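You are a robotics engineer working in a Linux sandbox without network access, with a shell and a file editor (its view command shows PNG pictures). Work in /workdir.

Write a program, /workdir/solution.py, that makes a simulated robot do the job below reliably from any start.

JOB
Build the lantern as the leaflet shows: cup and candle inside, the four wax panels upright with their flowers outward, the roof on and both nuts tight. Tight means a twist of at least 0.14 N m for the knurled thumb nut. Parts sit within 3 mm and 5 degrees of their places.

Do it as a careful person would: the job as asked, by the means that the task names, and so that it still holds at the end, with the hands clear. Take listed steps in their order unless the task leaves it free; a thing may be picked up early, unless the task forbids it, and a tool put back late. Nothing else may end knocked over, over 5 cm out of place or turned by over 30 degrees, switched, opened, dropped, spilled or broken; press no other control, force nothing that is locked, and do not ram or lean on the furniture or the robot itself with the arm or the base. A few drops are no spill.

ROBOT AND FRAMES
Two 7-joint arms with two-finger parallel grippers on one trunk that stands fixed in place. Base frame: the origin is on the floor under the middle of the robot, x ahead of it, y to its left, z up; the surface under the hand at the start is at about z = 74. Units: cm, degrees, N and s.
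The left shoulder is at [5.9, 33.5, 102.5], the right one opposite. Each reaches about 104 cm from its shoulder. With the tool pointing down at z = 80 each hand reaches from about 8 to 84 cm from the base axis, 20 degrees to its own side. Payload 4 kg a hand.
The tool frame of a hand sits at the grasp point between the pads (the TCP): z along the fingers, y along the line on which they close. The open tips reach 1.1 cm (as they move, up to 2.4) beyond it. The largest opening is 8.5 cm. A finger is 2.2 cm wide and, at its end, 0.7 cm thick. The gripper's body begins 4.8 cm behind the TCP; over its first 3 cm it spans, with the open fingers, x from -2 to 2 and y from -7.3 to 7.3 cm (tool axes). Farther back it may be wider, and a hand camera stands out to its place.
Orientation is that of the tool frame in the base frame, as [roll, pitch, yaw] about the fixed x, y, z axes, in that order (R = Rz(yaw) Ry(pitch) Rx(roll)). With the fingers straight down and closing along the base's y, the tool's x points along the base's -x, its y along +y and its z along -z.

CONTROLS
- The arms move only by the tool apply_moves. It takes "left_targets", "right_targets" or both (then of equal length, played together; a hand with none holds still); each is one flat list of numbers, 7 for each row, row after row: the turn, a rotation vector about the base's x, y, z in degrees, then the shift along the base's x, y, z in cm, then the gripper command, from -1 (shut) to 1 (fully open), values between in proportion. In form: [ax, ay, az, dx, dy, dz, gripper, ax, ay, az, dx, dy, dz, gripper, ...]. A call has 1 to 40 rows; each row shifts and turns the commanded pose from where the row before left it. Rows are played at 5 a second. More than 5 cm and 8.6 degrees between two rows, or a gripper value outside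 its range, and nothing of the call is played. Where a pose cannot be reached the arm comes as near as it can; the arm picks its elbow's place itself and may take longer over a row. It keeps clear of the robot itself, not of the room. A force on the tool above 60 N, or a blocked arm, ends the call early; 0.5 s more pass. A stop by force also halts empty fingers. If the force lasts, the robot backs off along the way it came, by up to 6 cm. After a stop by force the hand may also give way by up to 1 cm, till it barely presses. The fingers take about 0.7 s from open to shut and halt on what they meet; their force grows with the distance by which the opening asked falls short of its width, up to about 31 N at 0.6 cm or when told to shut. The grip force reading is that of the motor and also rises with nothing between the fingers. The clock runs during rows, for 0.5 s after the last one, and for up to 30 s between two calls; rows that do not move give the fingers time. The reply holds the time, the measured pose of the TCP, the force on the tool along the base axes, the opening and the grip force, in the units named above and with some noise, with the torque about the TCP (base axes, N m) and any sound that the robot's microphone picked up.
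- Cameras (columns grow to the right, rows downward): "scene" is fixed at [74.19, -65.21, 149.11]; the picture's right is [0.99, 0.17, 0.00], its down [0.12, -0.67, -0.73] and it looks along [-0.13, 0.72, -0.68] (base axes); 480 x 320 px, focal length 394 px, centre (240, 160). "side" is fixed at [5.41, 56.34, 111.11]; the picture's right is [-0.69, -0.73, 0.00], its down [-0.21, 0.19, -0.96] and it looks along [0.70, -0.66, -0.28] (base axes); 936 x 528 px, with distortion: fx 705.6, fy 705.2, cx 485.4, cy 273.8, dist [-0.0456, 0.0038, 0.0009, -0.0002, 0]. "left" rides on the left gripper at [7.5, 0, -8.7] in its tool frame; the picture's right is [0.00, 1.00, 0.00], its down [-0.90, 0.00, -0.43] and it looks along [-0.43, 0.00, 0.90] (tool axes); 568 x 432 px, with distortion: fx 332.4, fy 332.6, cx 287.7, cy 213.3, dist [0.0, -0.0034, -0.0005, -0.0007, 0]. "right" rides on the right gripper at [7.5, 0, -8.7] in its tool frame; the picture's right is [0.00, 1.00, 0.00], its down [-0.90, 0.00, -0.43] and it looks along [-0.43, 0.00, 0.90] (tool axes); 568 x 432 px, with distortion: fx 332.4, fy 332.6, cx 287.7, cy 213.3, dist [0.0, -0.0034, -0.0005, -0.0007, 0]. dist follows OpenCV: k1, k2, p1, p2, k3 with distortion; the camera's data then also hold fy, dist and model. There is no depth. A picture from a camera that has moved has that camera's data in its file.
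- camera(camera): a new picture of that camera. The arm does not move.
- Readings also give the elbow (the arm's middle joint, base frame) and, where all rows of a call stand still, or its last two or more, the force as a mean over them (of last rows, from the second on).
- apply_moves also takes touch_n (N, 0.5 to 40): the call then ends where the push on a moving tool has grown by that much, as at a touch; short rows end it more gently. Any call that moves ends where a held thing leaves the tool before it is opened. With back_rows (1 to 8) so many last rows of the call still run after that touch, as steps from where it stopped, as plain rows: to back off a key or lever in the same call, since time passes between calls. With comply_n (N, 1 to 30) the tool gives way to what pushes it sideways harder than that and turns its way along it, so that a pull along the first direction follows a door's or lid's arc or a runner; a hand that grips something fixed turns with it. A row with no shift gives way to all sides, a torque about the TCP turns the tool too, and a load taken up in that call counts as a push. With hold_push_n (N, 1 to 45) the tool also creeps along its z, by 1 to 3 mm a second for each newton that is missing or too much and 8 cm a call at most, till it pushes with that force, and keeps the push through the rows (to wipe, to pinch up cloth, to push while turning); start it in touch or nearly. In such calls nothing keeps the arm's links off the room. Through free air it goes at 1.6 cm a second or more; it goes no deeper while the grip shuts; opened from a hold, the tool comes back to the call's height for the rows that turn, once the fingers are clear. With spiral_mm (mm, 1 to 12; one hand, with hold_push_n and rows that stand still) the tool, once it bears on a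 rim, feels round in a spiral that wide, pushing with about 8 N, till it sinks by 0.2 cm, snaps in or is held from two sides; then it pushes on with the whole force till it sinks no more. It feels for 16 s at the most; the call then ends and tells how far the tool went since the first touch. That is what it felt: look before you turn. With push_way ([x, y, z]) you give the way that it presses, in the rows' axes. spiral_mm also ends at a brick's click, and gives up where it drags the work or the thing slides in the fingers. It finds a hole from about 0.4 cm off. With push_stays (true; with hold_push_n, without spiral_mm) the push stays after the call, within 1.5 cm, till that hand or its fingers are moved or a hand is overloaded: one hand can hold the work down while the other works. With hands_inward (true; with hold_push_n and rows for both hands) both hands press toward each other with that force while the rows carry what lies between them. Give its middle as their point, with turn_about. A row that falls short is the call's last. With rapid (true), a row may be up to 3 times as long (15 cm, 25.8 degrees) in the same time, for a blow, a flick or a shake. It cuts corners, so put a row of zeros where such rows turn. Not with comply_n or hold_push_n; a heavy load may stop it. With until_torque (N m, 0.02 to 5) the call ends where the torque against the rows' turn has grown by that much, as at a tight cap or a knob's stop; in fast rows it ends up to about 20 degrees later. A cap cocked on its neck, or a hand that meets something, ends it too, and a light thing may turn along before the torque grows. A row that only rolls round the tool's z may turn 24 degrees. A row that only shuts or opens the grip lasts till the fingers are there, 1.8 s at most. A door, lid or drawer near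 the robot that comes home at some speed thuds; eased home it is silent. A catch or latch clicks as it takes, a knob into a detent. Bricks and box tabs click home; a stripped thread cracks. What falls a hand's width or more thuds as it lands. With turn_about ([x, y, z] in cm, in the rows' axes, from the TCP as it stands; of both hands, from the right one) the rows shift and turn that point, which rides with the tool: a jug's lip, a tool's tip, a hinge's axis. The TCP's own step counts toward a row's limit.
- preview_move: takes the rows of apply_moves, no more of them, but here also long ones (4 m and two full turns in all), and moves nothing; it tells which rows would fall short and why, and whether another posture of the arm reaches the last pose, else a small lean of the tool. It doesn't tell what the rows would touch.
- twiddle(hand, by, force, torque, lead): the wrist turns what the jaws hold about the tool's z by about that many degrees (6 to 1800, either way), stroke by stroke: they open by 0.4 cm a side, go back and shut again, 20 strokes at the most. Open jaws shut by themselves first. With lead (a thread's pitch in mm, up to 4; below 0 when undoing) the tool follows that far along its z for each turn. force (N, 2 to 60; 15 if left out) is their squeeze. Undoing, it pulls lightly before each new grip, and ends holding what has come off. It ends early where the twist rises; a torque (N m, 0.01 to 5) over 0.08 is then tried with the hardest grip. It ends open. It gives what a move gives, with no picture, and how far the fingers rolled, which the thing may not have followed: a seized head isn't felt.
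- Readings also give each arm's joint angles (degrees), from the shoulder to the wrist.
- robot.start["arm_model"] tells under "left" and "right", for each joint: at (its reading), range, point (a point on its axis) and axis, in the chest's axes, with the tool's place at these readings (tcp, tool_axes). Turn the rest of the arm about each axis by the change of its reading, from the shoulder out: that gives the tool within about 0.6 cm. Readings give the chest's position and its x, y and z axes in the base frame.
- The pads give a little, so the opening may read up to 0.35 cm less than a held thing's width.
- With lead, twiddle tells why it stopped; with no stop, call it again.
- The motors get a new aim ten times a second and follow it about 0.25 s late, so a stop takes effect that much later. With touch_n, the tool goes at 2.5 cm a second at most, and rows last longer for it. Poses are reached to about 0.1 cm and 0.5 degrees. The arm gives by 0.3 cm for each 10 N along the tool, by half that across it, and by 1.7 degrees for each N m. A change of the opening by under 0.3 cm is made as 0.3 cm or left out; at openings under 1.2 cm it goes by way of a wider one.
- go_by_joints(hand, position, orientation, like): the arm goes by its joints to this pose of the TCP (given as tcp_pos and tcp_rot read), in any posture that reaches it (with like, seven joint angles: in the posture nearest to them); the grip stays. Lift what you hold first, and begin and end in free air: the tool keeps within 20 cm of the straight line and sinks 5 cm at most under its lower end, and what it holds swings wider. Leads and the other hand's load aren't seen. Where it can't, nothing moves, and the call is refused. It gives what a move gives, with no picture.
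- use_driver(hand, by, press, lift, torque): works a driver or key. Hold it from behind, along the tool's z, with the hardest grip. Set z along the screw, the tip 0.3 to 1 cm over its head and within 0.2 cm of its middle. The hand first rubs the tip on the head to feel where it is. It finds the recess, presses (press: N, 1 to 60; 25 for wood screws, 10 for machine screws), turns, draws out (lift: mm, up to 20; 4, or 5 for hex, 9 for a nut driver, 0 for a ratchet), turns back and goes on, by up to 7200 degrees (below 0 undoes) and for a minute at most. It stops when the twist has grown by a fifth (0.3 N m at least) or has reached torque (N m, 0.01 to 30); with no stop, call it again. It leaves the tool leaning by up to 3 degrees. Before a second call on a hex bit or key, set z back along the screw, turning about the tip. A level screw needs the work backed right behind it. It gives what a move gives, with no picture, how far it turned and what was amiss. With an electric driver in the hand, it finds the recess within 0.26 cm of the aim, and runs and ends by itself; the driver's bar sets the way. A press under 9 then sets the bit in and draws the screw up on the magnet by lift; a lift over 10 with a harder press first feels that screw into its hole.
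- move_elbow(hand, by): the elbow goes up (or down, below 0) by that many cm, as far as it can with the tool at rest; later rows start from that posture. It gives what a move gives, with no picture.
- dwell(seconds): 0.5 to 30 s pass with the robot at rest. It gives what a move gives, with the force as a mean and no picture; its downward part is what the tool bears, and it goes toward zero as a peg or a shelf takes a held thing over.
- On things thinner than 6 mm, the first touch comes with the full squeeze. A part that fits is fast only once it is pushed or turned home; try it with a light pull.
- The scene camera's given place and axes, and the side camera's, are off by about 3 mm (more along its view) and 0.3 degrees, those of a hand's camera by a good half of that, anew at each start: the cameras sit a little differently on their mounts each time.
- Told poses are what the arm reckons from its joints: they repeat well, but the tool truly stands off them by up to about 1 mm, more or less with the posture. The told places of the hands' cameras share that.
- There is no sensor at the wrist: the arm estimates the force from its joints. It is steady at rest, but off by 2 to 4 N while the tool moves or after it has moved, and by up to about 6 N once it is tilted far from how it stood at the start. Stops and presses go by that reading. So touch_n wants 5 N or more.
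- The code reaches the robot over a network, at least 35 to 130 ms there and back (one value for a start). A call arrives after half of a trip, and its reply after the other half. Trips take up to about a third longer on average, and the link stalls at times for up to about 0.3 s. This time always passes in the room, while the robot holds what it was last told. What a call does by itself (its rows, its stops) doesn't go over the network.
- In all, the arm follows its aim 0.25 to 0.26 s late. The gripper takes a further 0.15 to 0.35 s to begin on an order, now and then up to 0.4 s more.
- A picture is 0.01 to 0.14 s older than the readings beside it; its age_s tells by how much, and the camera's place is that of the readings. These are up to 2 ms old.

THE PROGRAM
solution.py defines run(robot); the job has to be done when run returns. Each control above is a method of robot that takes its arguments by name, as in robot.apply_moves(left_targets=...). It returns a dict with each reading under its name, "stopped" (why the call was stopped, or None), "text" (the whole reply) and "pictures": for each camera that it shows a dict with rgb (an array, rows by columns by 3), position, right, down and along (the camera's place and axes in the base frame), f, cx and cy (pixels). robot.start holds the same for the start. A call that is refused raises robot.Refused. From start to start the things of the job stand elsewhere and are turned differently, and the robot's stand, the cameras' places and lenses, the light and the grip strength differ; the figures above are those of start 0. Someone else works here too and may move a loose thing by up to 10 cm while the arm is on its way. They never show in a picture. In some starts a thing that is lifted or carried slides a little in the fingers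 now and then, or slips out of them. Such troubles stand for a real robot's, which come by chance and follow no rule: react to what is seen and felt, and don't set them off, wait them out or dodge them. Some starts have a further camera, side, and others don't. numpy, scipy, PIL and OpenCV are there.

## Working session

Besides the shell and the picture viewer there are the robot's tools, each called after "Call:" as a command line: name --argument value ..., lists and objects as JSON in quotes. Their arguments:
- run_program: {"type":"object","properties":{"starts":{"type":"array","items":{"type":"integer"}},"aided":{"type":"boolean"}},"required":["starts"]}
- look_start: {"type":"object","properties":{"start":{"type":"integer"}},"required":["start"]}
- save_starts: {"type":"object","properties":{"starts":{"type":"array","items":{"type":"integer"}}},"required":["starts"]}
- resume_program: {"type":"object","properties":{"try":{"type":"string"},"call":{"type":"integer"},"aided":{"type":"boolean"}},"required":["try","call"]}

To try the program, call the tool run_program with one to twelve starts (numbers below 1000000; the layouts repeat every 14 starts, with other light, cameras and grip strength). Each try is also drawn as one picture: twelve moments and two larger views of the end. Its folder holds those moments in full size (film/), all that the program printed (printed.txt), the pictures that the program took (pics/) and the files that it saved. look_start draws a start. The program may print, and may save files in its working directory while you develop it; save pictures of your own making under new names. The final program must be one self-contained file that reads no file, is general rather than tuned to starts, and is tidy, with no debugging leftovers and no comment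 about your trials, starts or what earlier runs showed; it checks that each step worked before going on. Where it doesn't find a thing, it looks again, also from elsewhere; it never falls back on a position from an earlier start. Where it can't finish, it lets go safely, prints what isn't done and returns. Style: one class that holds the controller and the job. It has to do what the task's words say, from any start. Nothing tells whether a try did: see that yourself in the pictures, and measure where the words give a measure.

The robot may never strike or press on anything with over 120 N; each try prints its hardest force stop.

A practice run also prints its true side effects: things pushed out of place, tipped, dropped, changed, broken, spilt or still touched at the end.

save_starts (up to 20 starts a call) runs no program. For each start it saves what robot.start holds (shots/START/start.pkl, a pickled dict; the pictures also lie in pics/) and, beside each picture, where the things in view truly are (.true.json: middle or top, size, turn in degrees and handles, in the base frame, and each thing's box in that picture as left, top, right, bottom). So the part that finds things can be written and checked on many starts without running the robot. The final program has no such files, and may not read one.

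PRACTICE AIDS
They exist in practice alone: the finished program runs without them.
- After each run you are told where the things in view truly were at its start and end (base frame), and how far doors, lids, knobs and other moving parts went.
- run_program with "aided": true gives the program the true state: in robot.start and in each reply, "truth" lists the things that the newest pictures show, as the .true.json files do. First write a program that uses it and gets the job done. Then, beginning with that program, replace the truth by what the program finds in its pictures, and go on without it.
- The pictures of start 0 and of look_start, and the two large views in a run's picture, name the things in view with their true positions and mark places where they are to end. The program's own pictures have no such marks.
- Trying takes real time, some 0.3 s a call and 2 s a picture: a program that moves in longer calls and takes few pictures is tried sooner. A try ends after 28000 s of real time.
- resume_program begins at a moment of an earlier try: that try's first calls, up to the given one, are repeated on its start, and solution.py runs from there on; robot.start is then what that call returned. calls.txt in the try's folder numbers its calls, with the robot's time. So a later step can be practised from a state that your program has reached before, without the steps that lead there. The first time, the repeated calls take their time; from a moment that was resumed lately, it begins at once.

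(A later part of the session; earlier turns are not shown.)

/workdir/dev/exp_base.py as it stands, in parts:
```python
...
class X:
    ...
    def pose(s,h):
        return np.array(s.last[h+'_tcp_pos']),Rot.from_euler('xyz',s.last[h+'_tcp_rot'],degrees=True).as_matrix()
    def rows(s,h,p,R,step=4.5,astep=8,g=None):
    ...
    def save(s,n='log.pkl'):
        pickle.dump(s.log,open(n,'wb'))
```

Call:
run_program --starts '[5]' --aided true

```text
start 5: the program ran to its end; ended at 137 s after 123 calls; force stops 0; side effects: none; picture: runs/003_start5/film.png
truly, at the start (base frame, cm): lantern frame middle [58.8, -5.4, 79.0], turned 166.0 degrees; candle cup middle [74.8, -13.4, 75.1], turned -21.0 degrees; votive candle middle [81.3, -10.0, 76.7], turned 125.0 degrees; flower wax panel middle [42.1, 5.1, 78.2], turned -62.0 degrees; flower wax panel middle [46.4, 7.4, 78.2], turned -62.0 degrees; flower wax panel middle [50.6, 9.6, 78.2], turned -62.0 degrees; flower wax panel middle [54.9, 11.8, 78.2], turned -62.0 degrees; lantern roof middle [70.9, -33.4, 76.3], turned -38.0 degrees; knurled thumb nut middle [57.7, -21.9, 74.8], turned 84.0 degrees; knurled thumb nut middle [36.5, -2.3, 74.8], turned 171.0 degrees; slotted panel block middle [48.5, 8.5, 75.0], turned -62.0 degrees; lantern leaflet middle [86.3, 10.6, 87.3], turned -41.0 degrees
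truly, at the end (base frame, cm): lantern frame middle [58.8, -5.4, 79.0], turned 166.0 degrees; candle cup middle [74.8, -13.4, 75.1], turned -21.0 degrees; votive candle middle [81.3, -10.0, 76.7], turned 125.0 degrees; flower wax panel middle [42.1, 5.1, 78.2], turned -62.0 degrees; flower wax panel middle [46.4, 7.4, 78.2], turned -62.0 degrees; flower wax panel middle [50.6, 9.6, 78.2], turned -62.0 degrees; flower wax panel middle [54.9, 11.8, 78.2], turned -62.0 degrees; lantern roof middle [70.9, -33.4, 76.3], turned -38.0 degrees; knurled thumb nut middle [57.5, -21.8, 74.8], turned 83.0 degrees; knurled thumb nut middle [36.5, -2.3, 74.8], turned 171.0 degrees; slotted panel block middle [48.5, 8.5, 75.0], turned -62.0 degrees; lantern leaflet middle [86.3, 10.6, 87.3], turned -41.0 degrees
 -1.3, -0.2] J [14.8, 75.3, -27.9, 5.8, 27.6, 99.5, 162.4] t 95.5
right -> [ 74.8 -13.4  79. ] at [74.73, -13.37, 78.96] [179.9, -0.2, 179.9] F [-0.6, -1.0, 0.1] J [11.3, 75.8, -27.9, 23.0, 27.0, 83.9, 158.1] t 96.9
right -> [ 74.8 -13.4  86. ] at [74.87, -13.43, 86.06] [-179.8, 0.2, 179.9] F [0.0, -1.1, 1.1] J [13.4, 74.1, -27.3, 12.9, 26.5, 94.3, 160.6] t 98.1
right -> [ 57.7 -21.9  88. ] at [57.78, -21.85, 87.94] [180.0, -0.3, 179.9] F [0.3, 0.0, 0.6] J [-5.9, 43.1, -32.1, 82.0, 24.1, 62.1, 149.3] t 100.9
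right -> [ 57.7 -21.9  76.2] at [57.71, -21.99, 76.29] [179.9, 0.3, -179.6] F [0.2, -1.1, 1.0] J [-3.6, 52.0, -26.7, 88.3, 29.2, 46.4, 145.7] t 102.8
right -> [ 57.7 -21.9  86. ] at [57.62, -21.88, 85.92] [-180.0, -0.2, 179.9] F [0.0, -1.1, 0.8] J [-5.6, 44.2, -31.2, 83.8, 24.9, 59.1, 148.6] t 104.9
right -> [ 57.7 -21.9  80. ] at [57.71, -21.85, 80.06] [179.9, 0.1, 179.9] F [0.1, -1.4, 0.8] J [-3.9, 48.6, -27.8, 86.9, 26.7, 51.0, 147.1] t 107.1
right -> [ 57.7 -21.9  75.9] at [57.78, -21.82, 76.21] [-180.0, 0.2, 179.9] F [-1.4, -1.0, 7.1] J [-3.0, 52.2, -26.1, 87.9, 28.7, 46.5, 145.6] t 107.9
-0.3 2.88 2.6 109.5
-1 2.08 31.5 110.7
-1 2.08 31.7 111.5
right -> [ 57.7 -21.9  79. ] at [57.58, -22.01, 78.52] [-179.9, -0.2, -179.9] F [-0.3, -1.1, 0.9] J [-3.8, 50.1, -27.4, 87.4, 27.8, 49.6, 146.5] t 112.4
right -> [ 57.7  -21.9   75.95] at [57.67, -21.86, 76.41] [180.0, -0.1, -179.9] F [-1.6, -2.0, 10.4] J [-3.2, 52.1, -26.6, 87.8, 28.8, 47.2, 145.6] t 113.3
right -> [ 57.7 -21.9  92. ] at [57.75, -22.02, 91.55] [-180.0, 0.3, 179.6] F [0.7, -2.2, -0.7] J [-6.6, 40.3, -33.0, 79.8, 22.7, 66.3, 150.3] t 117.1
right -> [ 45 -25 100] at [44.92, -24.99, 100.02] [179.8, 0.1, -179.9] F [-1.1, -0.3, 0.9] J [-18.7, 19.2, -40.1, 97.1, 13.0, 68.3, 155.4] t 118.5
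left -> [48.5  8.5 96. ] at [48.53, 8.39, 95.96] [180.0, 0.0, 180.0] F [-1.2, 0.1, 0.2] J [2.7, 36.7, -47.0, 83.4, 27.4, 71.7, 127.4] t 122.8
left -> [48.5  8.5 88. ] at [48.45, 8.47, 88.08] [-179.6, 0.3, -152.0] F [-0.3, 0.9, 0.9] J [7.5, 39.3, -36.8, 91.3, 26.8, 57.9, 99.5] t 125.0
left -> [47.56 10.27 88.  ] at [47.55, 10.33, 87.96] [-180.0, 0.2, -62.2] F [-0.5, 0.9, 1.5] J [19.6, 33.3, -13.6, 94.8, 9.5, 53.2, 25.4] t 128.9
left -> [48.5  8.5 88. ] at [48.55, 8.62, 88.02] [-179.9, 0.0, 27.9] F [0.7, 0.7, 1.2] J [36.1, 34.1, 10.0, 91.9, -6.8, 54.7, -51.7] t 132.7
left -> [49.44  6.73 88.  ] at [49.47, 6.66, 88.02] [-179.8, 0.0, 117.9] F [-0.6, 0.5, 0.3] J [51.0, 38.7, 33.2, 88.7, -23.5, 59.8, -129.4] t 136.7
```

```bash
cd /workdir/runs/003_start5; cut -c1-420 printed.txt | head -5; grep -- '->' printed.txt | cut -c1-170 | sed -n 2,24p; python3 -c "
import pickle
from PIL import Image
L=pickle.load(open('log.pkl','rb'))
print([(i,n) for i,(n,r) in enumerate(L)])
def sheet(idx,fn,nc=3):
    W=Image.new('RGB',(568*nc,432*((len(idx)+nc-1)//nc)))
    for k,i in enumerate(idx):
        W.paste(Image.fromarray(list(L[i][1]['pictures'].values())[0]['rgb']),(568*(k%nc),432*(k//nc)))
    W.save(fn)
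sheet([1,3,5,15,16,18,19,20,21],'/tmp/a.png')
sheet([23,25,30,31,32,33,34,35,36],'/tmp/b.png')
"
```

```text
left -> [ 40  35 108] at [39.94, 34.97, 108.04] [-179.9, 0.1, 180.0] F [0.3, 0.7, 0.9] J [-51.2, 8.7, -54.7, 94.6, 7.1, 80.3, 175.7] t 2.0
right -> [ 50 -10  96] at [49.99, -9.98, 96.08] [179.9, 0.1, 179.9] F [-0.9, -0.5, 0.3] J [0.7, 37.3, -46.9, 82.2, 27.7, 72.3, 129.9] t 4.5
{'stopped': None, 'text': 'right hand would fall short: row 1 (row 1: joint 4 at its end (1 is at the shoulder); short by 23.5 cm and 0.0 degrees; no clear posture reaches the last pose from here)', 'right hand would fall short': 'row 1 (row 1: joint 4 at its end (1 is at the shoulder); short by 23.5 cm and 0.0 degrees; no clear posture reaches the last pose from here)', 'truth': [{'name': 'lantern frame', 'centre': 
{'stopped': None, 'text': 'right hand would fall short: row 1 (row 1: joint 6, 7 at its end (1 is at the shoulder); short by 0.1 cm and 22.0 degrees; another posture of the arm reaches the last pose)', 'right hand would fall short': 'row 1 (row 1: joint 6, 7 at its end (1 is at the shoulder); short by 0.1 cm and 22.0 degrees; another posture of the arm reaches the last pose)', 'truth': [{'name': 'lantern frame', 'cen
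right -> [59.77 -5.64 91.  ] at [59.74, -5.55, 91.03] [-179.6, 0.0, 166.0] F [-0.8, -0.8, 0.3] J [11.1, 51.9, -38.5, 60.0, 30.4, 77.3, 121.3] t 8.2
right -> [ 50 -10  96] at [49.99, -9.98, 96.08] [179.9, 0.1, 179.9] F [-0.9, -0.5, 0.3] J [0.7, 37.3, -46.9, 82.2, 27.7, 72.3, 129.9] t 4.5
right -> [59.77 -5.64 91.  ] at [59.74, -5.55, 91.03] [-179.6, 0.0, 166.0] F [-0.8, -0.8, 0.3] J [11.1, 51.9, -38.5, 60.0, 30.4, 77.3, 121.3] t 8.2
right -> [62.68 -6.37 86.2 ] at [62.77, -6.41, 86.13] [179.9, -0.3, 166.0] F [-0.2, -1.2, 1.4] J [10.4, 57.6, -37.2, 57.1, 31.8, 74.3, 123.9] t 9.2
right -> [59.32 -6.26 91.  ] at [59.26, -6.24, 90.95] [-179.9, -0.2, 121.1] F [1.2, -0.4, 1.3] J [13.6, 48.6, -28.8, 62.7, 21.9, 73.7, 81.0] t 11.9
right -> [59.32 -6.26 86.2 ] at [59.36, -6.22, 86.17] [-179.9, -0.2, 121.1] F [0.9, -0.8, 0.9] J [13.6, 51.5, -27.8, 66.4, 23.1, 67.6, 79.9] t 12.9
right -> [58.56 -6.37 91.  ] at [58.51, -6.44, 90.95] [-179.9, 0.1, 76.3] F [-0.6, -0.4, 0.2] J [18.1, 45.8, -18.1, 65.1, 13.6, 71.2, 40.9] t 15.6
right -> [57.83 -9.28 86.2 ] at [57.81, -9.26, 86.19] [179.8, -0.1, 76.0] F [0.4, -0.9, 0.3] J [15.3, 46.0, -17.7, 74.3, 14.4, 61.7, 41.4] t 16.8
right -> [57.94 -5.92 91.  ] at [57.93, -5.91, 90.99] [-179.9, 0.2, 31.1] F [-0.2, 0.3, 0.4] J [24.0, 44.2, -6.9, 66.1, 5.0, 70.1, 0.4] t 19.5
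right -> [57.94 -5.92 86.2 ] at [58.0, -5.87, 86.24] [-179.9, 0.2, 31.1] F [-0.1, -0.9, 1.4] J [24.1, 47.1, -6.6, 69.7, 5.3, 63.7, 0.1] t 20.6
right -> [57.83 -5.16 91.  ] at [57.85, -5.19, 90.98] [179.7, 0.3, -13.8] F [-0.7, -0.9, 0.2] J [30.2, 44.4, 4.4, 65.3, -3.2, 70.9, -39.8] t 23.2
right -> [54.92 -4.43 86.2 ] at [54.86, -4.44, 86.17] [180.0, -0.3, -13.9] F [0.2, -1.4, 1.1] J [32.6, 43.9, 4.3, 75.9, -3.2, 60.1, -41.8] t 24.3
right -> [58.28 -4.54 91.  ] at [58.32, -4.49, 91.03] [179.7, -0.1, -59.0] F [-1.5, -0.3, 0.7] J [35.9, 45.6, 15.7, 63.8, -11.6, 72.3, -80.1] t 26.9
right -> [58.28 -4.54 86.2 ] at [58.26, -4.55, 86.24] [-179.9, 0.5, -59.0] F [1.0, -0.6, 1.8] J [35.5, 48.0, 14.9, 68.3, -12.6, 65.1, -79.0] t 28.0
right -> [59.04 -4.43 91.  ] at [58.99, -4.46, 91.01] [-179.8, -0.2, -103.8] F [0.4, -1.3, -0.3] J [40.3, 47.3, 26.3, 62.7, -19.6, 74.0, -120.0] t 30.7
right -> [59.77 -1.52 86.2 ] at [59.8, -1.47, 86.29] [-179.9, 0.3, -104.3] F [-0.3, -0.2, 1.6] J [41.1, 52.7, 25.3, 60.5, -21.4, 70.7, -122.1] t 31.8
right -> [58.8 -5.4 91. ] at [58.85, -5.34, 91.03] [179.9, 0.3, 121.2] F [0.9, -0.4, 0.4] J [15.6, 48.1, -26.6, 62.9, 20.6, 73.2, 80.9] t 39.0
right -> [ 65.55 -16.63  88.  ] at [65.54, -16.59, 87.95] [-179.8, 0.3, 120.6] F [-0.2, -0.4, 0.6] J [4.6, 52.7, -25.8, 59.1, 21.7, 72.5, 92.8] t 41.1
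right -> [ 65.55 -16.63  82.5 ] at [65.56, -16.67, 82.52] [179.9, 0.4, 121.2] F [0.7, -0.8, 1.3] J [4.4, 55.9, -25.0, 63.2, 23.0, 65.3, 92.2] t 42.2
right -> [ 64.52 -14.91  82.5 ] at [64.54, -14.9, 82.52] [179.8, 0.0, 121.2] F [-0.3, -1.0, 0.0] J [5.8, 55.2, -25.1, 64.7, 22.7, 64.4, 90.3] t 43.1
right -> [ 65.55 -16.63  88.  ] at [65.47, -16.62, 87.9] [-179.7, -0.4, 120.7] F [-0.7, -0.8, -0.9] J [4.2, 52.9, -26.1, 58.9, 21.2, 72.7, 93.3] t 44.1
right -> [ 47.57 -12.15  88.  ] at [47.58, -12.16, 87.98] [179.9, 0.1, 31.1] F [-0.6, -0.6, 0.8] J [22.9, 31.6, -5.4, 96.7, 3.7, 51.9, 1.3] t 47.9
right -> [ 47.57 -12.15  82.5 ] at [47.54, -12.12, 82.51] [179.9, 0.2, 31.2] F [-0.1, -1.4, -0.5] J [23.3, 36.7, -4.9, 100.0, 4.4, 43.7, 0.7] t 49.0
right -> [ 49.29 -11.12  82.5 ] at [49.38, -11.12, 82.55] [179.9, 0.2, 31.1] F [0.3, 0.5, 0.4] J [23.5, 38.6, -4.8, 95.7, 4.3, 46.0, 0.8] t 49.9
[(0, 'frame'), (1, 'frame_low'), (2, 'frame'), (3, 'frame_low'), (4, 'frame'), (5, 'frame_low'), (6, 'frame'), (7, 'frame_low'), (8, 'frame'), (9, 'frame_low'), (10, 'frame'), (11, 'frame_low'), (12, 'frame'), (13, 'frame_low'), (14, 'post'), (15, 'post_low'), (16, 'post_low'), (17, 'post'), (18, 'post_low'), (19, 'post_low'), (20, 'frame_side'), (21, 'frame_side'), (22, 'roof'), (23, 'roof_low'), (24, 'roof'), (25, 'roof_low'), (26, 'roof'), (27, 'roof_low'), (28, 'roof'), (29, 'roof_low'), (30, 'roof_side'), (31, 'cup'), (32, 'nut'), (33, 'nut_held'), (34, 'block'), (35, 'block'), (36, 'block'), (37, 'block'), (38, 'block')]
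```

View /tmp/a.png

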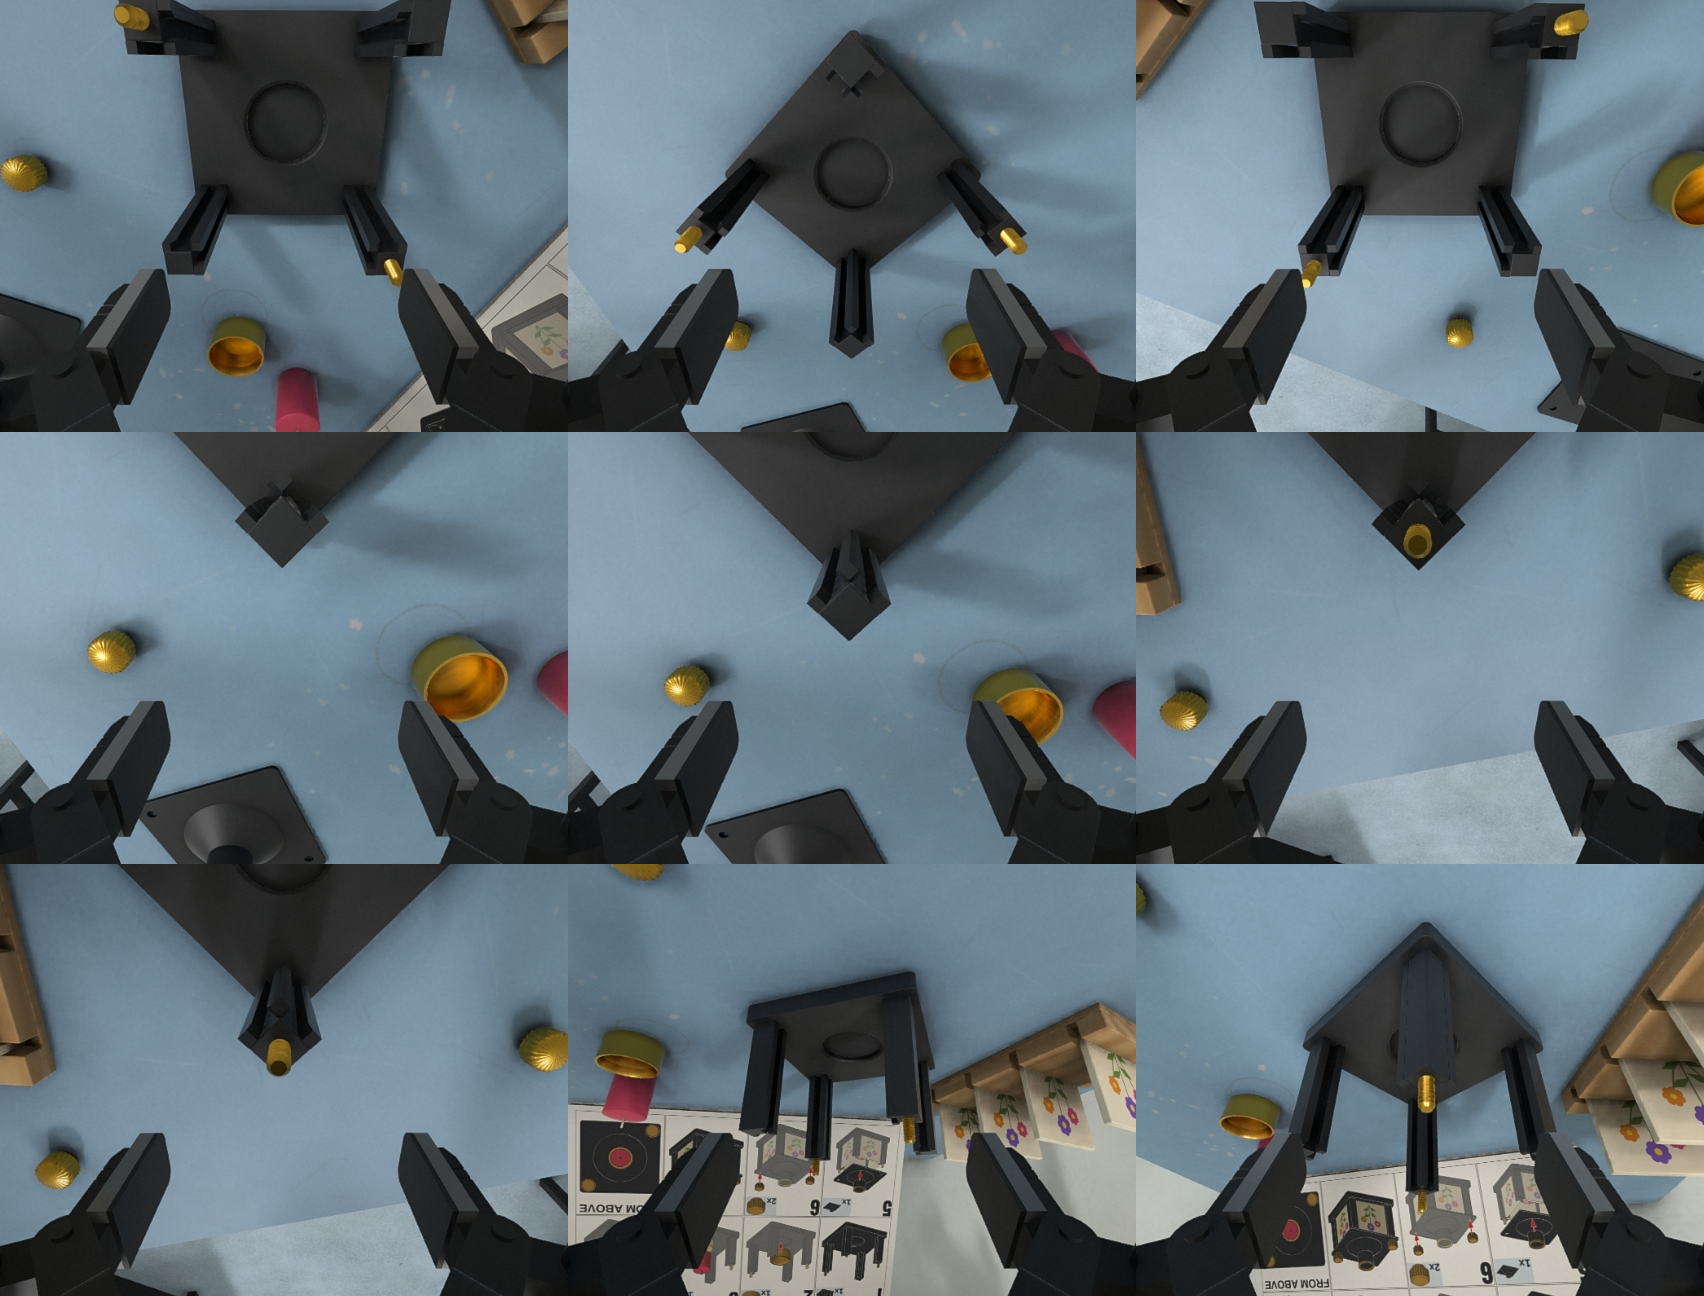

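View /tmp/b.png

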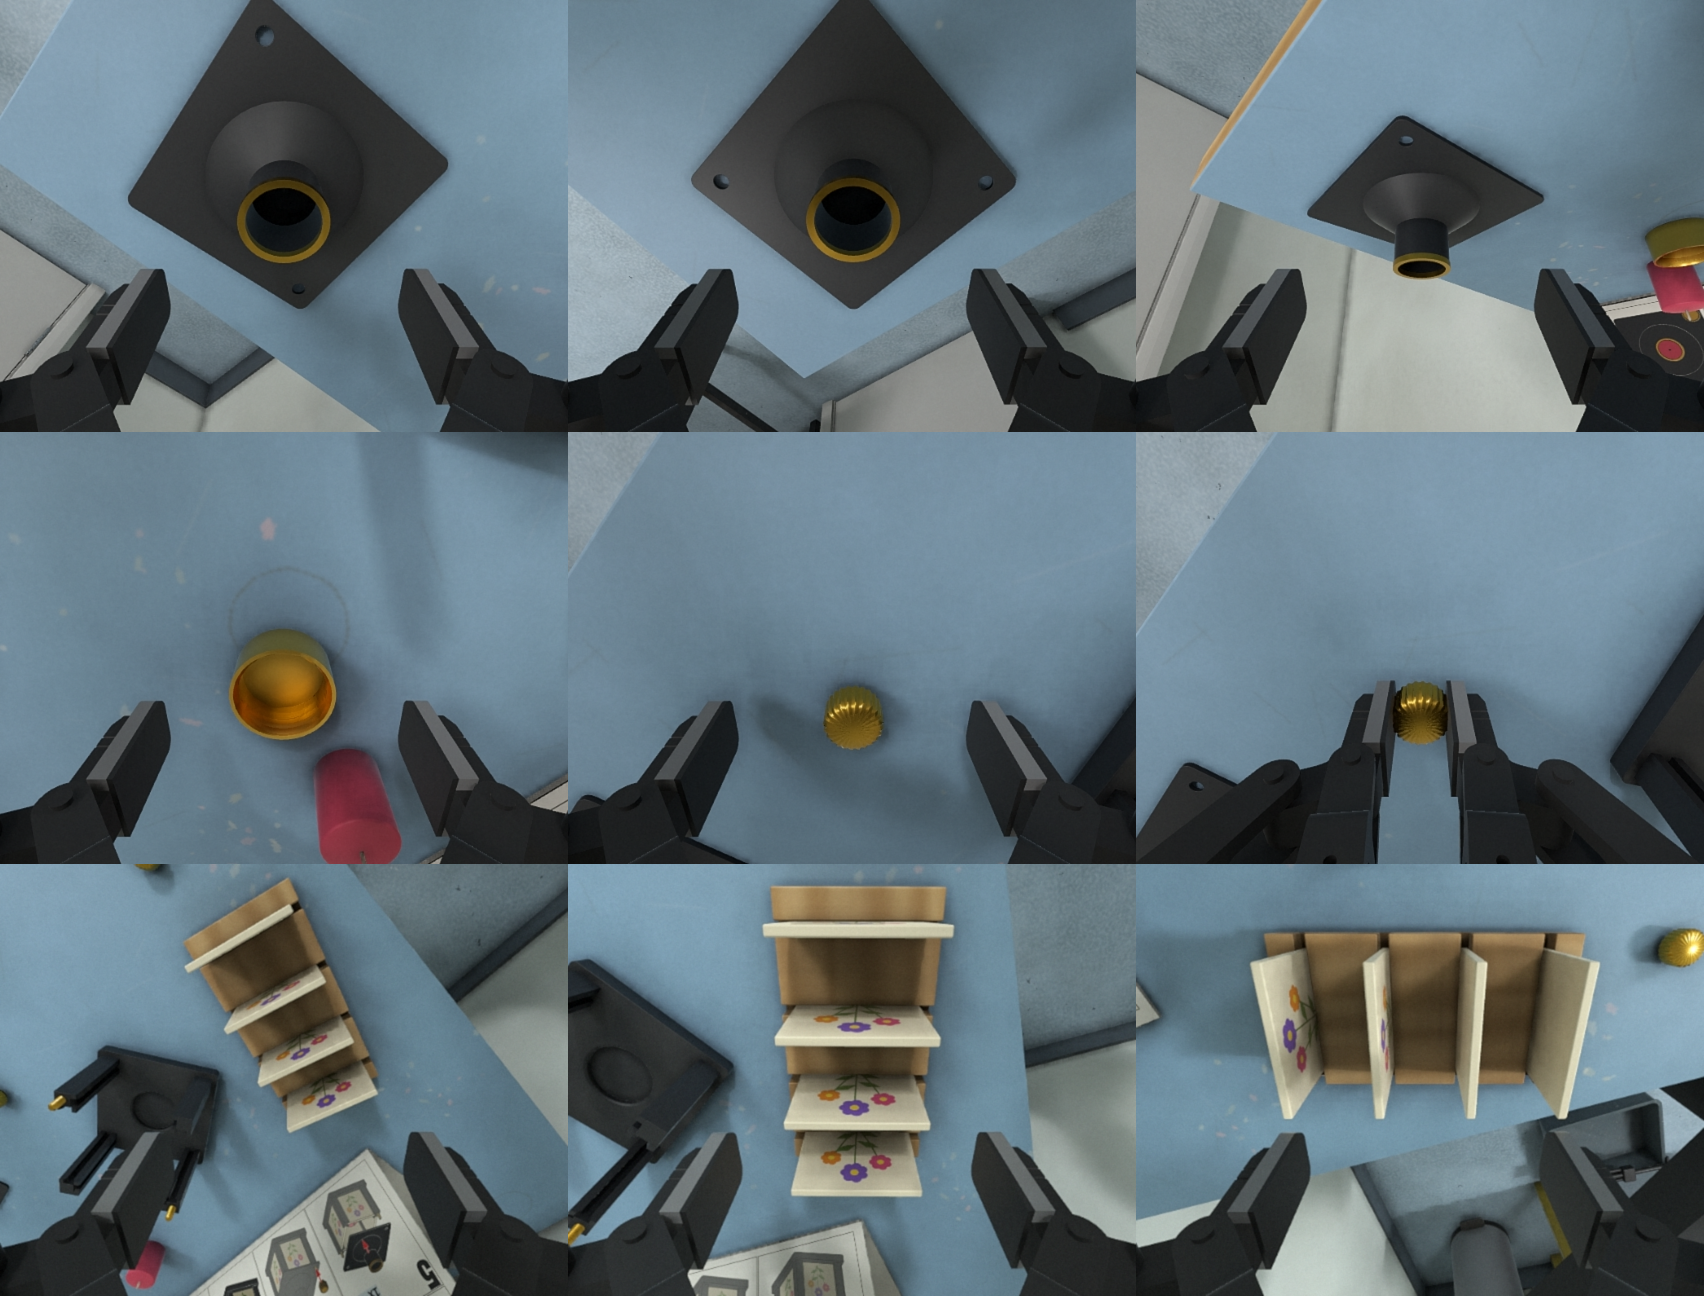

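```bash
cd /workdir; cat > dev/cam.py <<'E'
import numpy as np, cv2, pickle
from scipy.spatial.transform import Rotation as Rot
class Cam:
    def __init__(s,p):
        s.rgb=p['rgb']; s.c=np.array(p['position'],float)
        R=np.array([p['right'],p['down'],p['along']],float).T
        u,_,v=np.linalg.svd(R); s.R=u@v
        s.K=np.array([[p['f'],0,p['cx']],[0,p.get('fy',p['f']),p['cy']],[0,0,1.]]); s.d=np.array(p.get('dist',np.zeros(5)),float)
    def proj(s,P):
        q=(np.atleast_2d(P)-s.c)@s.R
        return cv2.projectPoints(q.reshape(-1,1,3),np.zeros(3),np.zeros(3),s.K,s.d)[0].reshape(-1,2)
def ortho(cam,org,ex,ey,w,h,res=0.01,gain=1.0,grid=0.5):
    """plane view, centred on org; x right, y up"""
    xs=np.arange(-w/2,w/2,res); ys=np.arange(h/2,-h/2,-res)
    X,Y=np.meshgrid(xs,ys); P=np.array(org)+X[...,None]*np.array(ex)+Y[...,None]*np.array(ey)
    uv=cam.proj(P.reshape(-1,3)).reshape(len(ys),len(xs),2).astype(np.float32)
    im=cv2.remap(cam.rgb,uv[...,0],uv[...,1],cv2.INTER_CUBIC)
    im=np.clip(im.astype(float)*gain,0,255).astype(np.uint8)
    if grid:
        for gx in np.arange(-20,20,grid):
            for gy in np.arange(-20,20,grid):
                cv2.circle(im,(int(round((gx+w/2)/res)),int(round((h/2-gy)/res))),2 if (gx or gy) else 4,(255,0,0),-1)
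    return im
E
python3 -c "
import sys; sys.path.insert(0,'dev')
from cam import *
from PIL import Image
L=pickle.load(open('runs/003_start5/log.pkl','rb'))
C=[Cam(list(r['pictures'].values())[0]) for n,r in L]
F=np.array([58.8,-5.4,74]); 
def e(a): return np.array([np.cos(np.radians(a)),np.sin(np.radians(a)),0])
ims=[]
for i,a in [(15,-59),(16,-59),(18,-149),(1,-14+135),(3,-59+180),(1,-14-45)]:
    ex,ey=e(a-45),e(a+45)
    ims.append(ortho(C[i],F+4.5*ex+4.5*ey+[0,0,8.6],ex,ey,4,4,0.008,3.0))
Image.fromarray(np.vstack([np.hstack(ims[:3]),np.hstack(ims[3:])])).save('/tmp/a.png')
"
```

```text
(no output)
```

View /tmp/a.png

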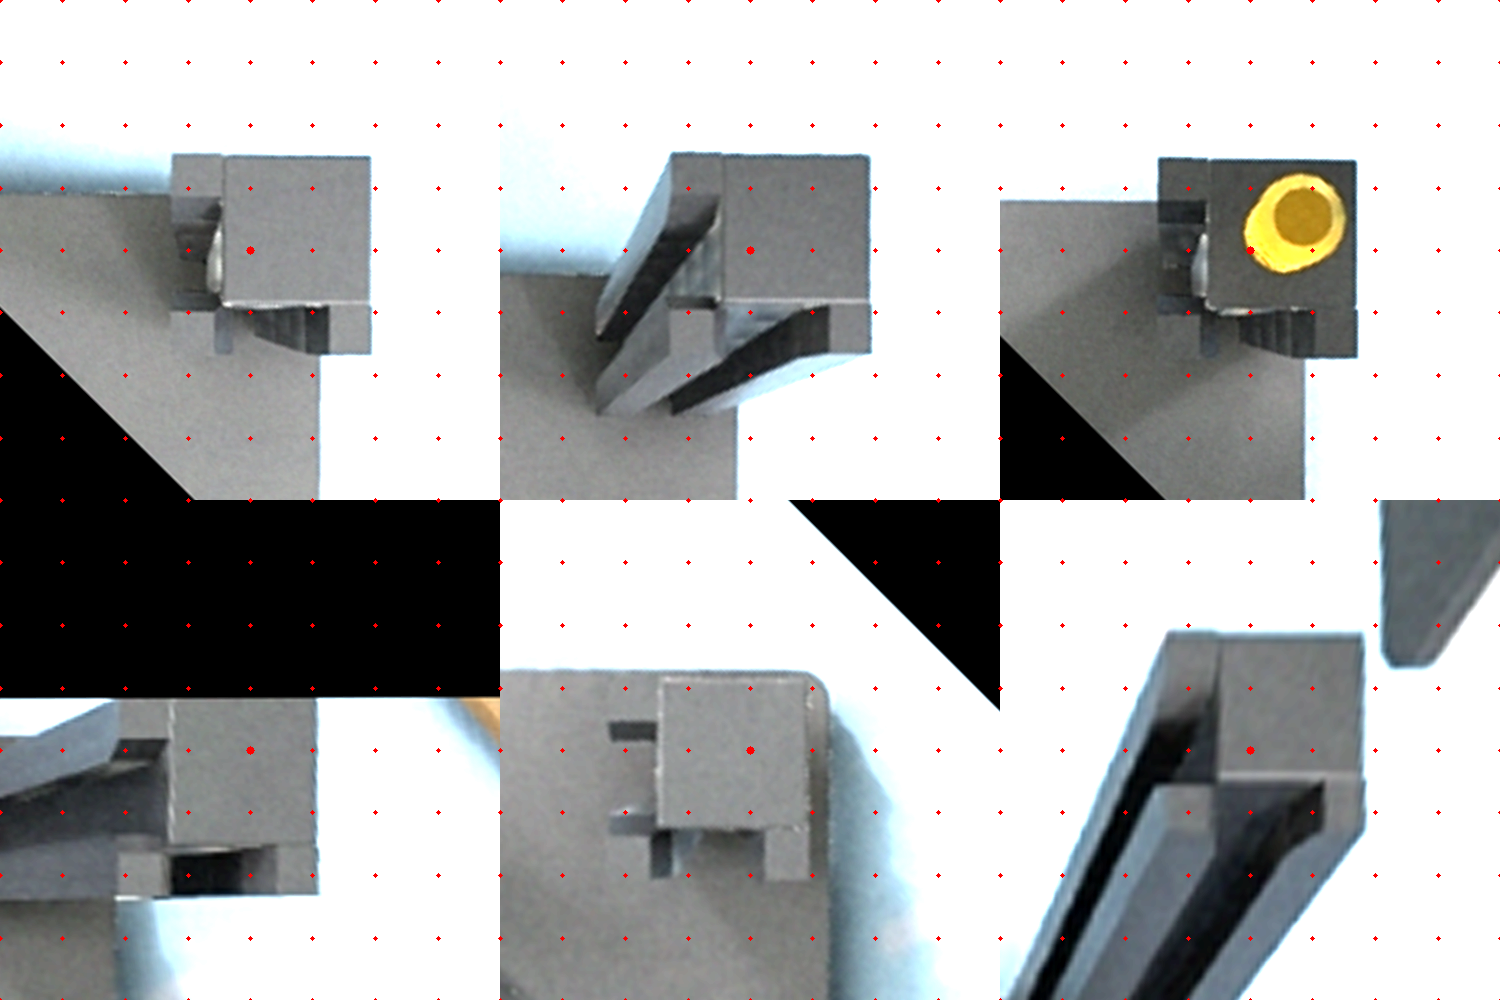

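```bash
cd /workdir; mkdir -p src; cat > dev/vis0.py <<'E'
import numpy as np, cv2, pickle
from types import SimpleNamespace as NS
from scipy.spatial.transform import Rotation as Rot
from scipy.optimize import least_squares
from scipy.ndimage import map_coordinates, gaussian_filter1d
TABLE,DARK,BRASS,RED,WAX,WOOD,OTHER,PAD=range(8)
TINT=np.array([[115,145,170],[45,46,48],[165,125,25],[185,55,80],[205,200,175],[140,105,65],[0,0,0],[55,57,58]],float)
def pose(p=(0,0,0),rv=(0,0,0)):
    T=np.eye(4); T[:3,:3]=Rot.from_rotvec(np.radians(rv)).as_matrix(); T[:3,3]=p; return T
def put(T,P): return np.asarray(P)@T[:3,:3].T+T[:3,3]
inv=np.linalg.inv
def solid(lo,z0,z1,stuff,hi=None):
    lo=np.asarray(lo,float); hi=lo if hi is None else np.asarray(hi,float); n=len(lo)
    a=np.c_[lo,np.full(n,z0)]; b=np.c_[hi,np.full(n,z1)]; a2,b2=np.roll(a,-1,0),np.roll(b,-1,0)
    side=np.cross(a2-a,b-a); side/=np.linalg.norm(side,axis=1)[:,None]
    side*=np.sign(np.sum(side*((a+b)/2-(a+b).mean(0)/2),1))[:,None]
    up=np.tile([0,0,1.],(n,1))
    planes=np.r_[np.c_[side,np.sum(side*a,1)],[[0,0,-1,-z0],[0,0,1,z1]]]
    edges=np.concatenate([np.stack([a,a2,side,-up],1),np.stack([b,b2,side,up],1),np.stack([a,b,side,np.roll(side,1,0)],1)])
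    return NS(planes=planes,edges=edges,stuff=stuff)
def ring(r,x=0,y=0,n=32):
    a=np.arange(n)*2*np.pi/n; return np.c_[x+r*np.cos(a),y+r*np.sin(a)]
def rect(x0,x1,y0,y1): return np.array([[x0,y0],[x1,y0],[x1,y1],[x0,y1]],float)
def rounded(h,r):
    a=np.radians(np.add.outer([0,90,180,270],[0,22.5,45,67.5,90])).ravel()
    c=np.repeat([[1,1],[-1,1],[-1,-1],[1,-1]],5,0)*(h-r)
    return c+r*np.c_[np.cos(a),np.sin(a)]
def shape(*S):
    return NS(planes=np.concatenate([s.planes for s in S]),first=np.cumsum([0]+[len(s.planes) for s in S[:-1]]),stuff=np.array([s.stuff for s in S]),edges=np.concatenate([s.edges for s in S]))
def view(p):
    R=np.array([p['right'],p['down'],p['along']],float).T; u,_,v=np.linalg.svd(R)
    T=np.eye(4); T[:3,:3]=u@v; T[:3,3]=p['position']
    return NS(rgb=p['rgb'].astype(np.float32),told=T,T=T,f=np.array([p['f'],p.get('fy',p['f'])]),c=np.array([p['cx'],p['cy']],float)-OFF,dist=np.array(p.get('dist',np.zeros(5)),float))
OFF=0.0
def project(v,P,T=None):
    T=v.T if T is None else T
    q=(P-T[:3,3])@T[:3,:3]; z=np.maximum(q[...,2],1e-3); x,y=q[...,0]/z,q[...,1]/z
    k1,k2,p1,p2=v.dist[:4]; r2=np.minimum(x*x+y*y,2); k=1+k1*r2+k2*r2*r2
    return np.stack([x*k+2*p1*x*y+p2*(r2+2*x*x),y*k+p1*(r2+2*y*y)+2*p2*x*y],-1)*v.f+v.c
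def cast(scene,eye,P):
    best=np.full(len(P),np.inf); stuff=np.full(len(P),TABLE)
    for S,T in scene:
        o=(eye-T[:3,3])@T[:3,:3]; d=(P-eye)@T[:3,:3]
        den=d@S.planes[:,:3].T; den[np.abs(den)<1e-9]=1e-9
        t=(S.planes[:,3]-S.planes[:,:3]@o)/den
        t0=np.maximum.reduceat(np.where(den<0,t,-np.inf),S.first,1); t1=np.minimum.reduceat(np.where(den>0,t,np.inf),S.first,1)
        t0[(t0>t1)|(t0<0)]=np.inf
        k=t0.argmin(1); t=t0[np.arange(len(P)),k]; m=t<best
        best[m]=t[m]; stuff[m]=S.stuff[k[m]]
    return best,stuff
def outline(v,S,T,others=(),gap=3.0,clear=2.5):
    eye=v.T[:3,3]; o=put(inv(T),eye); a,b,n1,n2=S.edges.transpose(1,0,2)
    f1,f2=np.sum((o-a)*n1,1)>0,np.sum((o-a)*n2,1)>0
    idx=np.flatnonzero((f1!=f2)|(f1&(np.sum(n1*n2,1)<0.7)))
    L=np.linalg.norm(project(v,put(T,a[idx]))-project(v,put(T,b[idx])),axis=1)
    n=np.clip(np.round(L/gap),L>0.6,150).astype(int)
    e=np.repeat(idx,n); s=np.concatenate([(np.arange(k)+.5)/k for k in n if k])
    P=put(T,a[e]+(b-a)[e]*s[:,None]); ray=P-eye
    side=np.cross((b-a)[e]@T[:3,:3].T,ray); side*=(np.linalg.norm(ray,axis=1)/np.linalg.norm(side,axis=1)/v.f[0])[:,None]
    scene=[(S,T),*others]; uv=project(v,P); H,W=v.rgb.shape[:2]
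    ok=(cast(scene,eye,P)[0]>0.998)&(uv>4).all(1)&(uv<[W-5,H-5]).all(1)
    e,s,P,side,uv=e[ok],s[ok],P[ok],side[ok],uv[ok]
    m=[cast(scene,eye,P+k*side)[1] for k in (-clear,-.05,.05,clear)]
    ok=(m[0]==m[1])&(m[2]==m[3])&(m[1]!=m[2])&(m[1]!=OTHER)&(m[2]!=OTHER)&(np.linalg.norm(TINT[m[1]]-TINT[m[2]],axis=1)>40)
    nrm=project(v,P+side)-uv; nrm/=np.linalg.norm(nrm,axis=1)[:,None]
    return NS(e=e[ok],s=s[ok],uv=uv[ok],n=nrm[ok],a=m[1][ok],b=m[2][ok])
def snap(v,o,reach):
    st=0.25; k=np.arange(-reach-2,reach+2.01,st)
    xy=(o.uv[:,None]+k[None,:,None]*o.n[:,None]).astype(np.float32)
    prof=cv2.remap(v.rgb,xy[...,0],xy[...,1],cv2.INTER_CUBIC,borderMode=cv2.BORDER_REPLICATE)
    d=TINT[o.b]-TINT[o.a]; d/=np.sum(d*d,1)[:,None]
    g=gaussian_filter1d(np.einsum('ijk,ik->ij',prof,d),0.7/st,axis=1,order=1,mode='nearest')/st
    w=np.where(np.abs(k)<=reach,1-0.4*(k/reach)**2,0)
    peak=(g>=np.roll(g,1,1))&(g>=np.roll(g,-1,1))
    j=np.clip((g*w*peak).argmax(1),1,len(k)-2); i=np.arange(len(j))
    l,c,r=g[i,j-1],g[i,j],g[i,j+1]
    off=k[j]+st*np.clip(0.5*(l-r)/np.minimum(l-2*c+r,-1e-9),-1,1)
    o.ok=(c>0.06)&(np.abs(off)<=reach); o.at=o.uv+off[:,None]*o.n; o.off=off; o.g=c
    return o
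def pts(S,o): return S.edges[o.e,0]+(S.edges[o.e,1]-S.edges[o.e,0])*o.s[:,None]
def draw(v,os,z=2,gain=1):
    im=cv2.resize(np.clip(v.rgb*gain,0,255).astype(np.uint8),None,fx=z,fy=z,interpolation=cv2.INTER_CUBIC)
    for o in os:
        for p,ok,off in zip(o.uv,o.ok,o.off):
            cv2.circle(im,tuple(np.round(((p+.5)*z-.5)*16).astype(int)),16,(0,255,0) if ok and abs(off)<.7 else (255,0,0),-1,cv2.LINE_AA,4)
    return im
CAM=np.eye(4); CAM[:3,3]=[7.5,0,-8.7]; CAM[:3,:3]=np.array([[0,1,0],[-0.9029,0,-0.4298],[-0.4298,0,0.9029]]).T
def tool(r,h):
    T=np.eye(4); T[:3,:3]=Rot.from_euler('xyz',r[h+'_tcp_rot'],degrees=True).as_matrix(); T[:3,3]=r[h+'_tcp_pos']; return T
E
cat > dev/t_cam.py <<'E'
import sys; sys.path.insert(0,'dev')
from vis0 import *
for f in ['runs/002_start0/log.pkl','runs/003_start5/log.pkl']:
  L=pickle.load(open(f,'rb'))
  for h in ['left','right']:
    A=[inv(tool(r,h))@view(r['pictures'][h]).T for n,r in L if h in r['pictures']]
    A=np.array(A); print(h,len(A)); print(np.round(A.mean(0)[:3],4)); print(np.round(A.std(0)[:3,3],4), np.round(A.std(0)[:3,:3].max(),4))
    print([ (r['pictures'][h]['f'],r['pictures'][h]['cx'],r['pictures'][h]['cy'],r['pictures'][h]['dist']) for n,r in L if h in r['pictures']][0])
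for s in range(14):
    st=pickle.load(open(f'shots/{s}/start.pkl','rb'))
    print(s,[(p['f'],p['cx'],p['cy'],list(map(float,p['dist'][:4]))) for c,p in st['pictures'].items() if c in('left',)], np.round((inv(tool(st,'left'))@view(st['pictures']['left']).T)[:3,3],2),np.round((inv(tool(st,'right'))@view(st['pictures']['right']).T)[:3,3],2))
E
python3 dev/t_cam.py
```

```text
Traceback (most recent call last):
  File "/workdir/dev/t_cam.py", line 6, in <module>
    A=[inv(tool(r,h))@view(r['pictures'][h]).T for n,r in L if h in r['pictures']]
           ~~~~^^^^^
  File "/workdir/dev/vis0.py", line 89, in tool
    T=np.eye(4); T[:3,:3]=Rot.from_euler('xyz',r[h+'_tcp_rot'],degrees=True).as_matrix(); T[:3,3]=r[h+'_tcp_pos']; return T
                                               ~^^^^^^^^^^^^^^
KeyError: 'left_tcp_rot'
```

```bash
cd /workdir; python3 -c "
import pickle
L=pickle.load(open('runs/003_start5/log.pkl','rb')); r=L[3][1]; print(r.keys()); print(r['text']); print({k:v for k,v in r['pictures']['right'].items() if k!='rgb'})"
cat > dev/t_cam.py <<'E'
import sys; sys.path.insert(0,'dev')
from vis0 import *
A=[]
for s in range(14):
    st=pickle.load(open(f'shots/{s}/start.pkl','rb'))
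    print(s,[(p['f'],p['cx'],p['cy'],list(map(float,p['dist'][:4]))) for c,p in st['pictures'].items() if c in('left',)], np.round((inv(tool(st,'left'))@view(st['pictures']['left']).T)[:3,3],2),np.round((inv(tool(st,'right'))@view(st['pictures']['right']).T)[:3,3],2))
    for h in ['left','right']: A.append(inv(tool(st,h))@view(st['pictures'][h]).T)
print(np.round(np.mean(A,0),4)); print(np.round(np.std(A,0),4))
E
python3 dev/t_cam.py
```

```text
dict_keys(['stopped', 'text', 'taken', 'truth', 'pictures'])
taken
{'position': array([55.61,  0.15, 94.87]), 'right': array([ 0.8567,  0.5158, -0.0032]), 'down': array([ 0.4674, -0.7736,  0.4278]), 'along': array([ 0.2182, -0.368 , -0.9039]), 'f': 332.4, 'cx': 287.7, 'cy': 213.3, 'fy': 332.6, 'dist': array([ 0.    , -0.0034, -0.0005, -0.0007,  0.    ]), 'model': 'radial', 'age_s': 0.029}
0 [(332.4, 287.7, 213.3, [0.0, -0.0034, -0.0005, -0.0007])] [ 7.41 -0.06 -8.72] [ 7.57 -0.06 -8.69]
1 [(332.4, 287.7, 213.3, [0.0, -0.0034, -0.0005, -0.0007])] [ 7.43 -0.06 -8.74] [ 7.58 -0.02 -8.71]
2 [(332.4, 287.7, 213.3, [0.0, -0.0034, -0.0005, -0.0007])] [ 7.39 -0.09 -8.73] [ 7.6  -0.04 -8.65]
3 [(332.4, 287.7, 213.3, [0.0, -0.0034, -0.0005, -0.0007])] [ 7.36 -0.01 -8.71] [ 7.57 -0.09 -8.65]
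4 [(332.4, 287.7, 213.3, [0.0, -0.0034, -0.0005, -0.0007])] [ 7.64  0.09 -8.7 ] [ 7.42  0.07 -8.66]
5 [(332.4, 287.7, 213.3, [0.0, -0.0034, -0.0005, -0.0007])] [ 7.49  0.13 -8.72] [ 7.43 -0.04 -8.67]
6 [(332.4, 287.7, 213.3, [0.0, -0.0034, -0.0005, -0.0007])] [ 7.62  0.11 -8.72] [ 7.43  0.01 -8.68]
7 [(332.4, 287.7, 213.3, [0.0, -0.0034, -0.0005, -0.0007])] [ 7.48 -0.07 -8.71] [ 7.56 -0.02 -8.69]
8 [(332.4, 287.7, 213.3, [0.0, -0.0034, -0.0005, -0.0007])] [ 7.6  -0.05 -8.72] [ 7.5   0.07 -8.73]
9 [(332.4, 287.7, 213.3, [0.0, -0.0034, -0.0005, -0.0007])] [ 7.55  0.11 -8.7 ] [ 7.44 -0.02 -8.7 ]
10 [(332.4, 287.7, 213.3, [0.0, -0.0034, -0.0005, -0.0007])] [ 7.62  0.09 -8.7 ] [ 7.42  0.06 -8.67]
11 [(332.4, 287.7, 213.3, [0.0, -0.0034, -0.0005, -0.0007])] [ 7.44  0.06 -8.72] [ 7.5  -0.07 -8.69]
12 [(332.4, 287.7, 213.3, [0.0, -0.0034, -0.0005, -0.0007])] [ 7.6   0.07 -8.74] [ 7.45  0.02 -8.7 ]
13 [(332.4, 287.7, 213.3, [0.0, -0.0034, -0.0005, -0.0007])] [ 7.63  0.04 -8.71] [ 7.44  0.08 -8.67]
[[ 2.0000e-04 -9.0270e-01 -4.3020e-01  7.5071e+00]
 [ 1.0000e+00  1.0000e-04  2.0000e-04  1.1800e-02]
 [-2.0000e-04 -4.3020e-01  9.0270e-01 -8.7007e+00]
 [ 0.0000e+00  0.0000e+00  0.0000e+00  1.0000e+00]]
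[[0.001  0.0004 0.0009 0.0839]
 [0.     0.001  0.0008 0.0676]
 [0.0009 0.0009 0.0004 0.0257]
 [0.     0.     0.     0.    ]]
```

```bash
cd /workdir; cat > dev/geo_frame.py <<'E'
import sys; sys.path.insert(0,'dev')
import vis0
from vis0 import *
from PIL import Image
vis0.OFF=float(sys.argv[1]) if len(sys.argv)>1 else 0
L=pickle.load(open('runs/003_start5/log.pkl','rb'))
G=dict(h=5.7,rc=0.5,hb=1.2,a=4.05,b=5.25,lip=0.4,hp=8.6,s=4.65,rs=0.29,zs=9.8,rt=0.2,zt=10.0)
def frame(g):
    g=NS(**g); S=[solid(rounded(g.h,g.rc),0,g.hb,DARK)]
    for sx in (-1,1):
        for sy in (-1,1):
            m=np.array([sx,sy]); l=g.a-g.lip
            S.append(solid(rect(g.a,g.b,g.a,g.b)*m,g.hb,g.hp,DARK))
            for r in (rect(l,g.a+.01,g.b-.4,g.b),rect(g.b-.4,g.b,l,g.a+.01),rect(l,g.a+.1,l,g.a+.1)): S.append(solid(r*m,g.hb,g.hp,DARK))
            if sx==sy:
                S.append(solid(ring(g.rs,*(m*g.s),16),g.hp,g.zs,BRASS)); S.append(solid(ring(g.rs,*(m*g.s),16),g.zs,g.zt,BRASS,ring(g.rt,*(m*g.s),16)))
    return shape(*S)
HAND=shape(solid(rect(-1.5,1.5,4.0,7.5),-6,1.4,OTHER),solid(rect(-1.5,1.5,-7.5,-4.0),-6,1.4,OTHER),solid(rect(-2.2,2.2,-8,8),-7,-3.2,OTHER))
def fit(V,build,G,X0,fixed=(),iters=(8,6,4,3,2,2),name='a',show=(1,3,15,18,20,21)):
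    keys=[k for k in G if k not in fixed]
    x=np.r_[np.zeros(4+6),np.zeros(len(keys)),np.zeros(3*len(V))]
    def un(x):
        g=dict(G); 
        for k,d in zip(keys,x[10:]): g[k]+=d
        return X0@pose(x[:3],(0,0,x[3])),pose(x[4:7],x[7:10]),g,x[10+len(keys):].reshape(-1,3)
    for it,reach in enumerate(iters):
        X,D,g,A=un(x); S=build(g); O=[]
        for v,a in zip(V,A):
            v.T=pose(a)@v.told@D; O.append(snap(v,outline(v,S,X,[(HAND,v.told@inv(CAM))]),reach))
        def res(x):
            X,D,g,A=un(x); S=build(g); r=[]
            for v,o,a in zip(V,O,A):
                r.append(np.sum((project(v,put(X,pts(S,o)),pose(a)@v.told@D)-o.at)*o.n,1)[o.ok])
            return np.concatenate(r+[x[4:7]/.3,x[7:10]/.3,x[10:10+len(keys)]/(.02 if it<2 else .3),A.ravel()/.01])
        s=least_squares(res,x,loss='soft_l1',f_scale=0.3,max_nfev=8); x=s.x
        print(reach,'n',len(s.fun),'med',np.median(np.abs(s.fun)).round(3))
    X,D,g,A=un(x); print('pose',X[:3,3].round(3),x[3].round(2),'cam',x[4:10].round(3),'armerr',A.std(0).round(3)); print({k:round(float(v),3) for k,v in g.items()})
    ims=[draw(V[i],[O[i]],2) for i in show]
    Image.fromarray(np.vstack([np.hstack(ims[i:i+2]) for i in range(0,len(ims),2)])).save(f'/tmp/{name}.png')
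    return X,D,g
if __name__=='__main__':
    V=[view(r['pictures']['right']) for n,r in L[:22]]
    fit(V,frame,G,pose((58.8,-5.4,74),(0,0,166)),show=(1,3,19,20))
E
time python3 dev/geo_frame.py 0.5
```

```text
8 n 5930 med 0.244
6 n 6283 med 0.126
4 n 6253 med 0.117
3 n 6204 med 0.115
2 n 6198 med 0.114
2 n 6206 med 0.113
pose [58.841 -5.432 74.159] -0.24 cam [ 0.13  -0.142 -0.096  0.164 -0.035  0.012] armerr [0.017 0.013 0.014]
{'h': 5.691, 'rc': 0.386, 'hb': 1.219, 'a': 3.913, 'b': 5.193, 'lip': 0.313, 'hp': 8.538, 's': 4.603, 'rs': 0.304, 'zs': 9.666, 'rt': 0.14, 'zt': 9.881}
real	0m20.271s
user	0m26.825s
sys	0m0.432s
```

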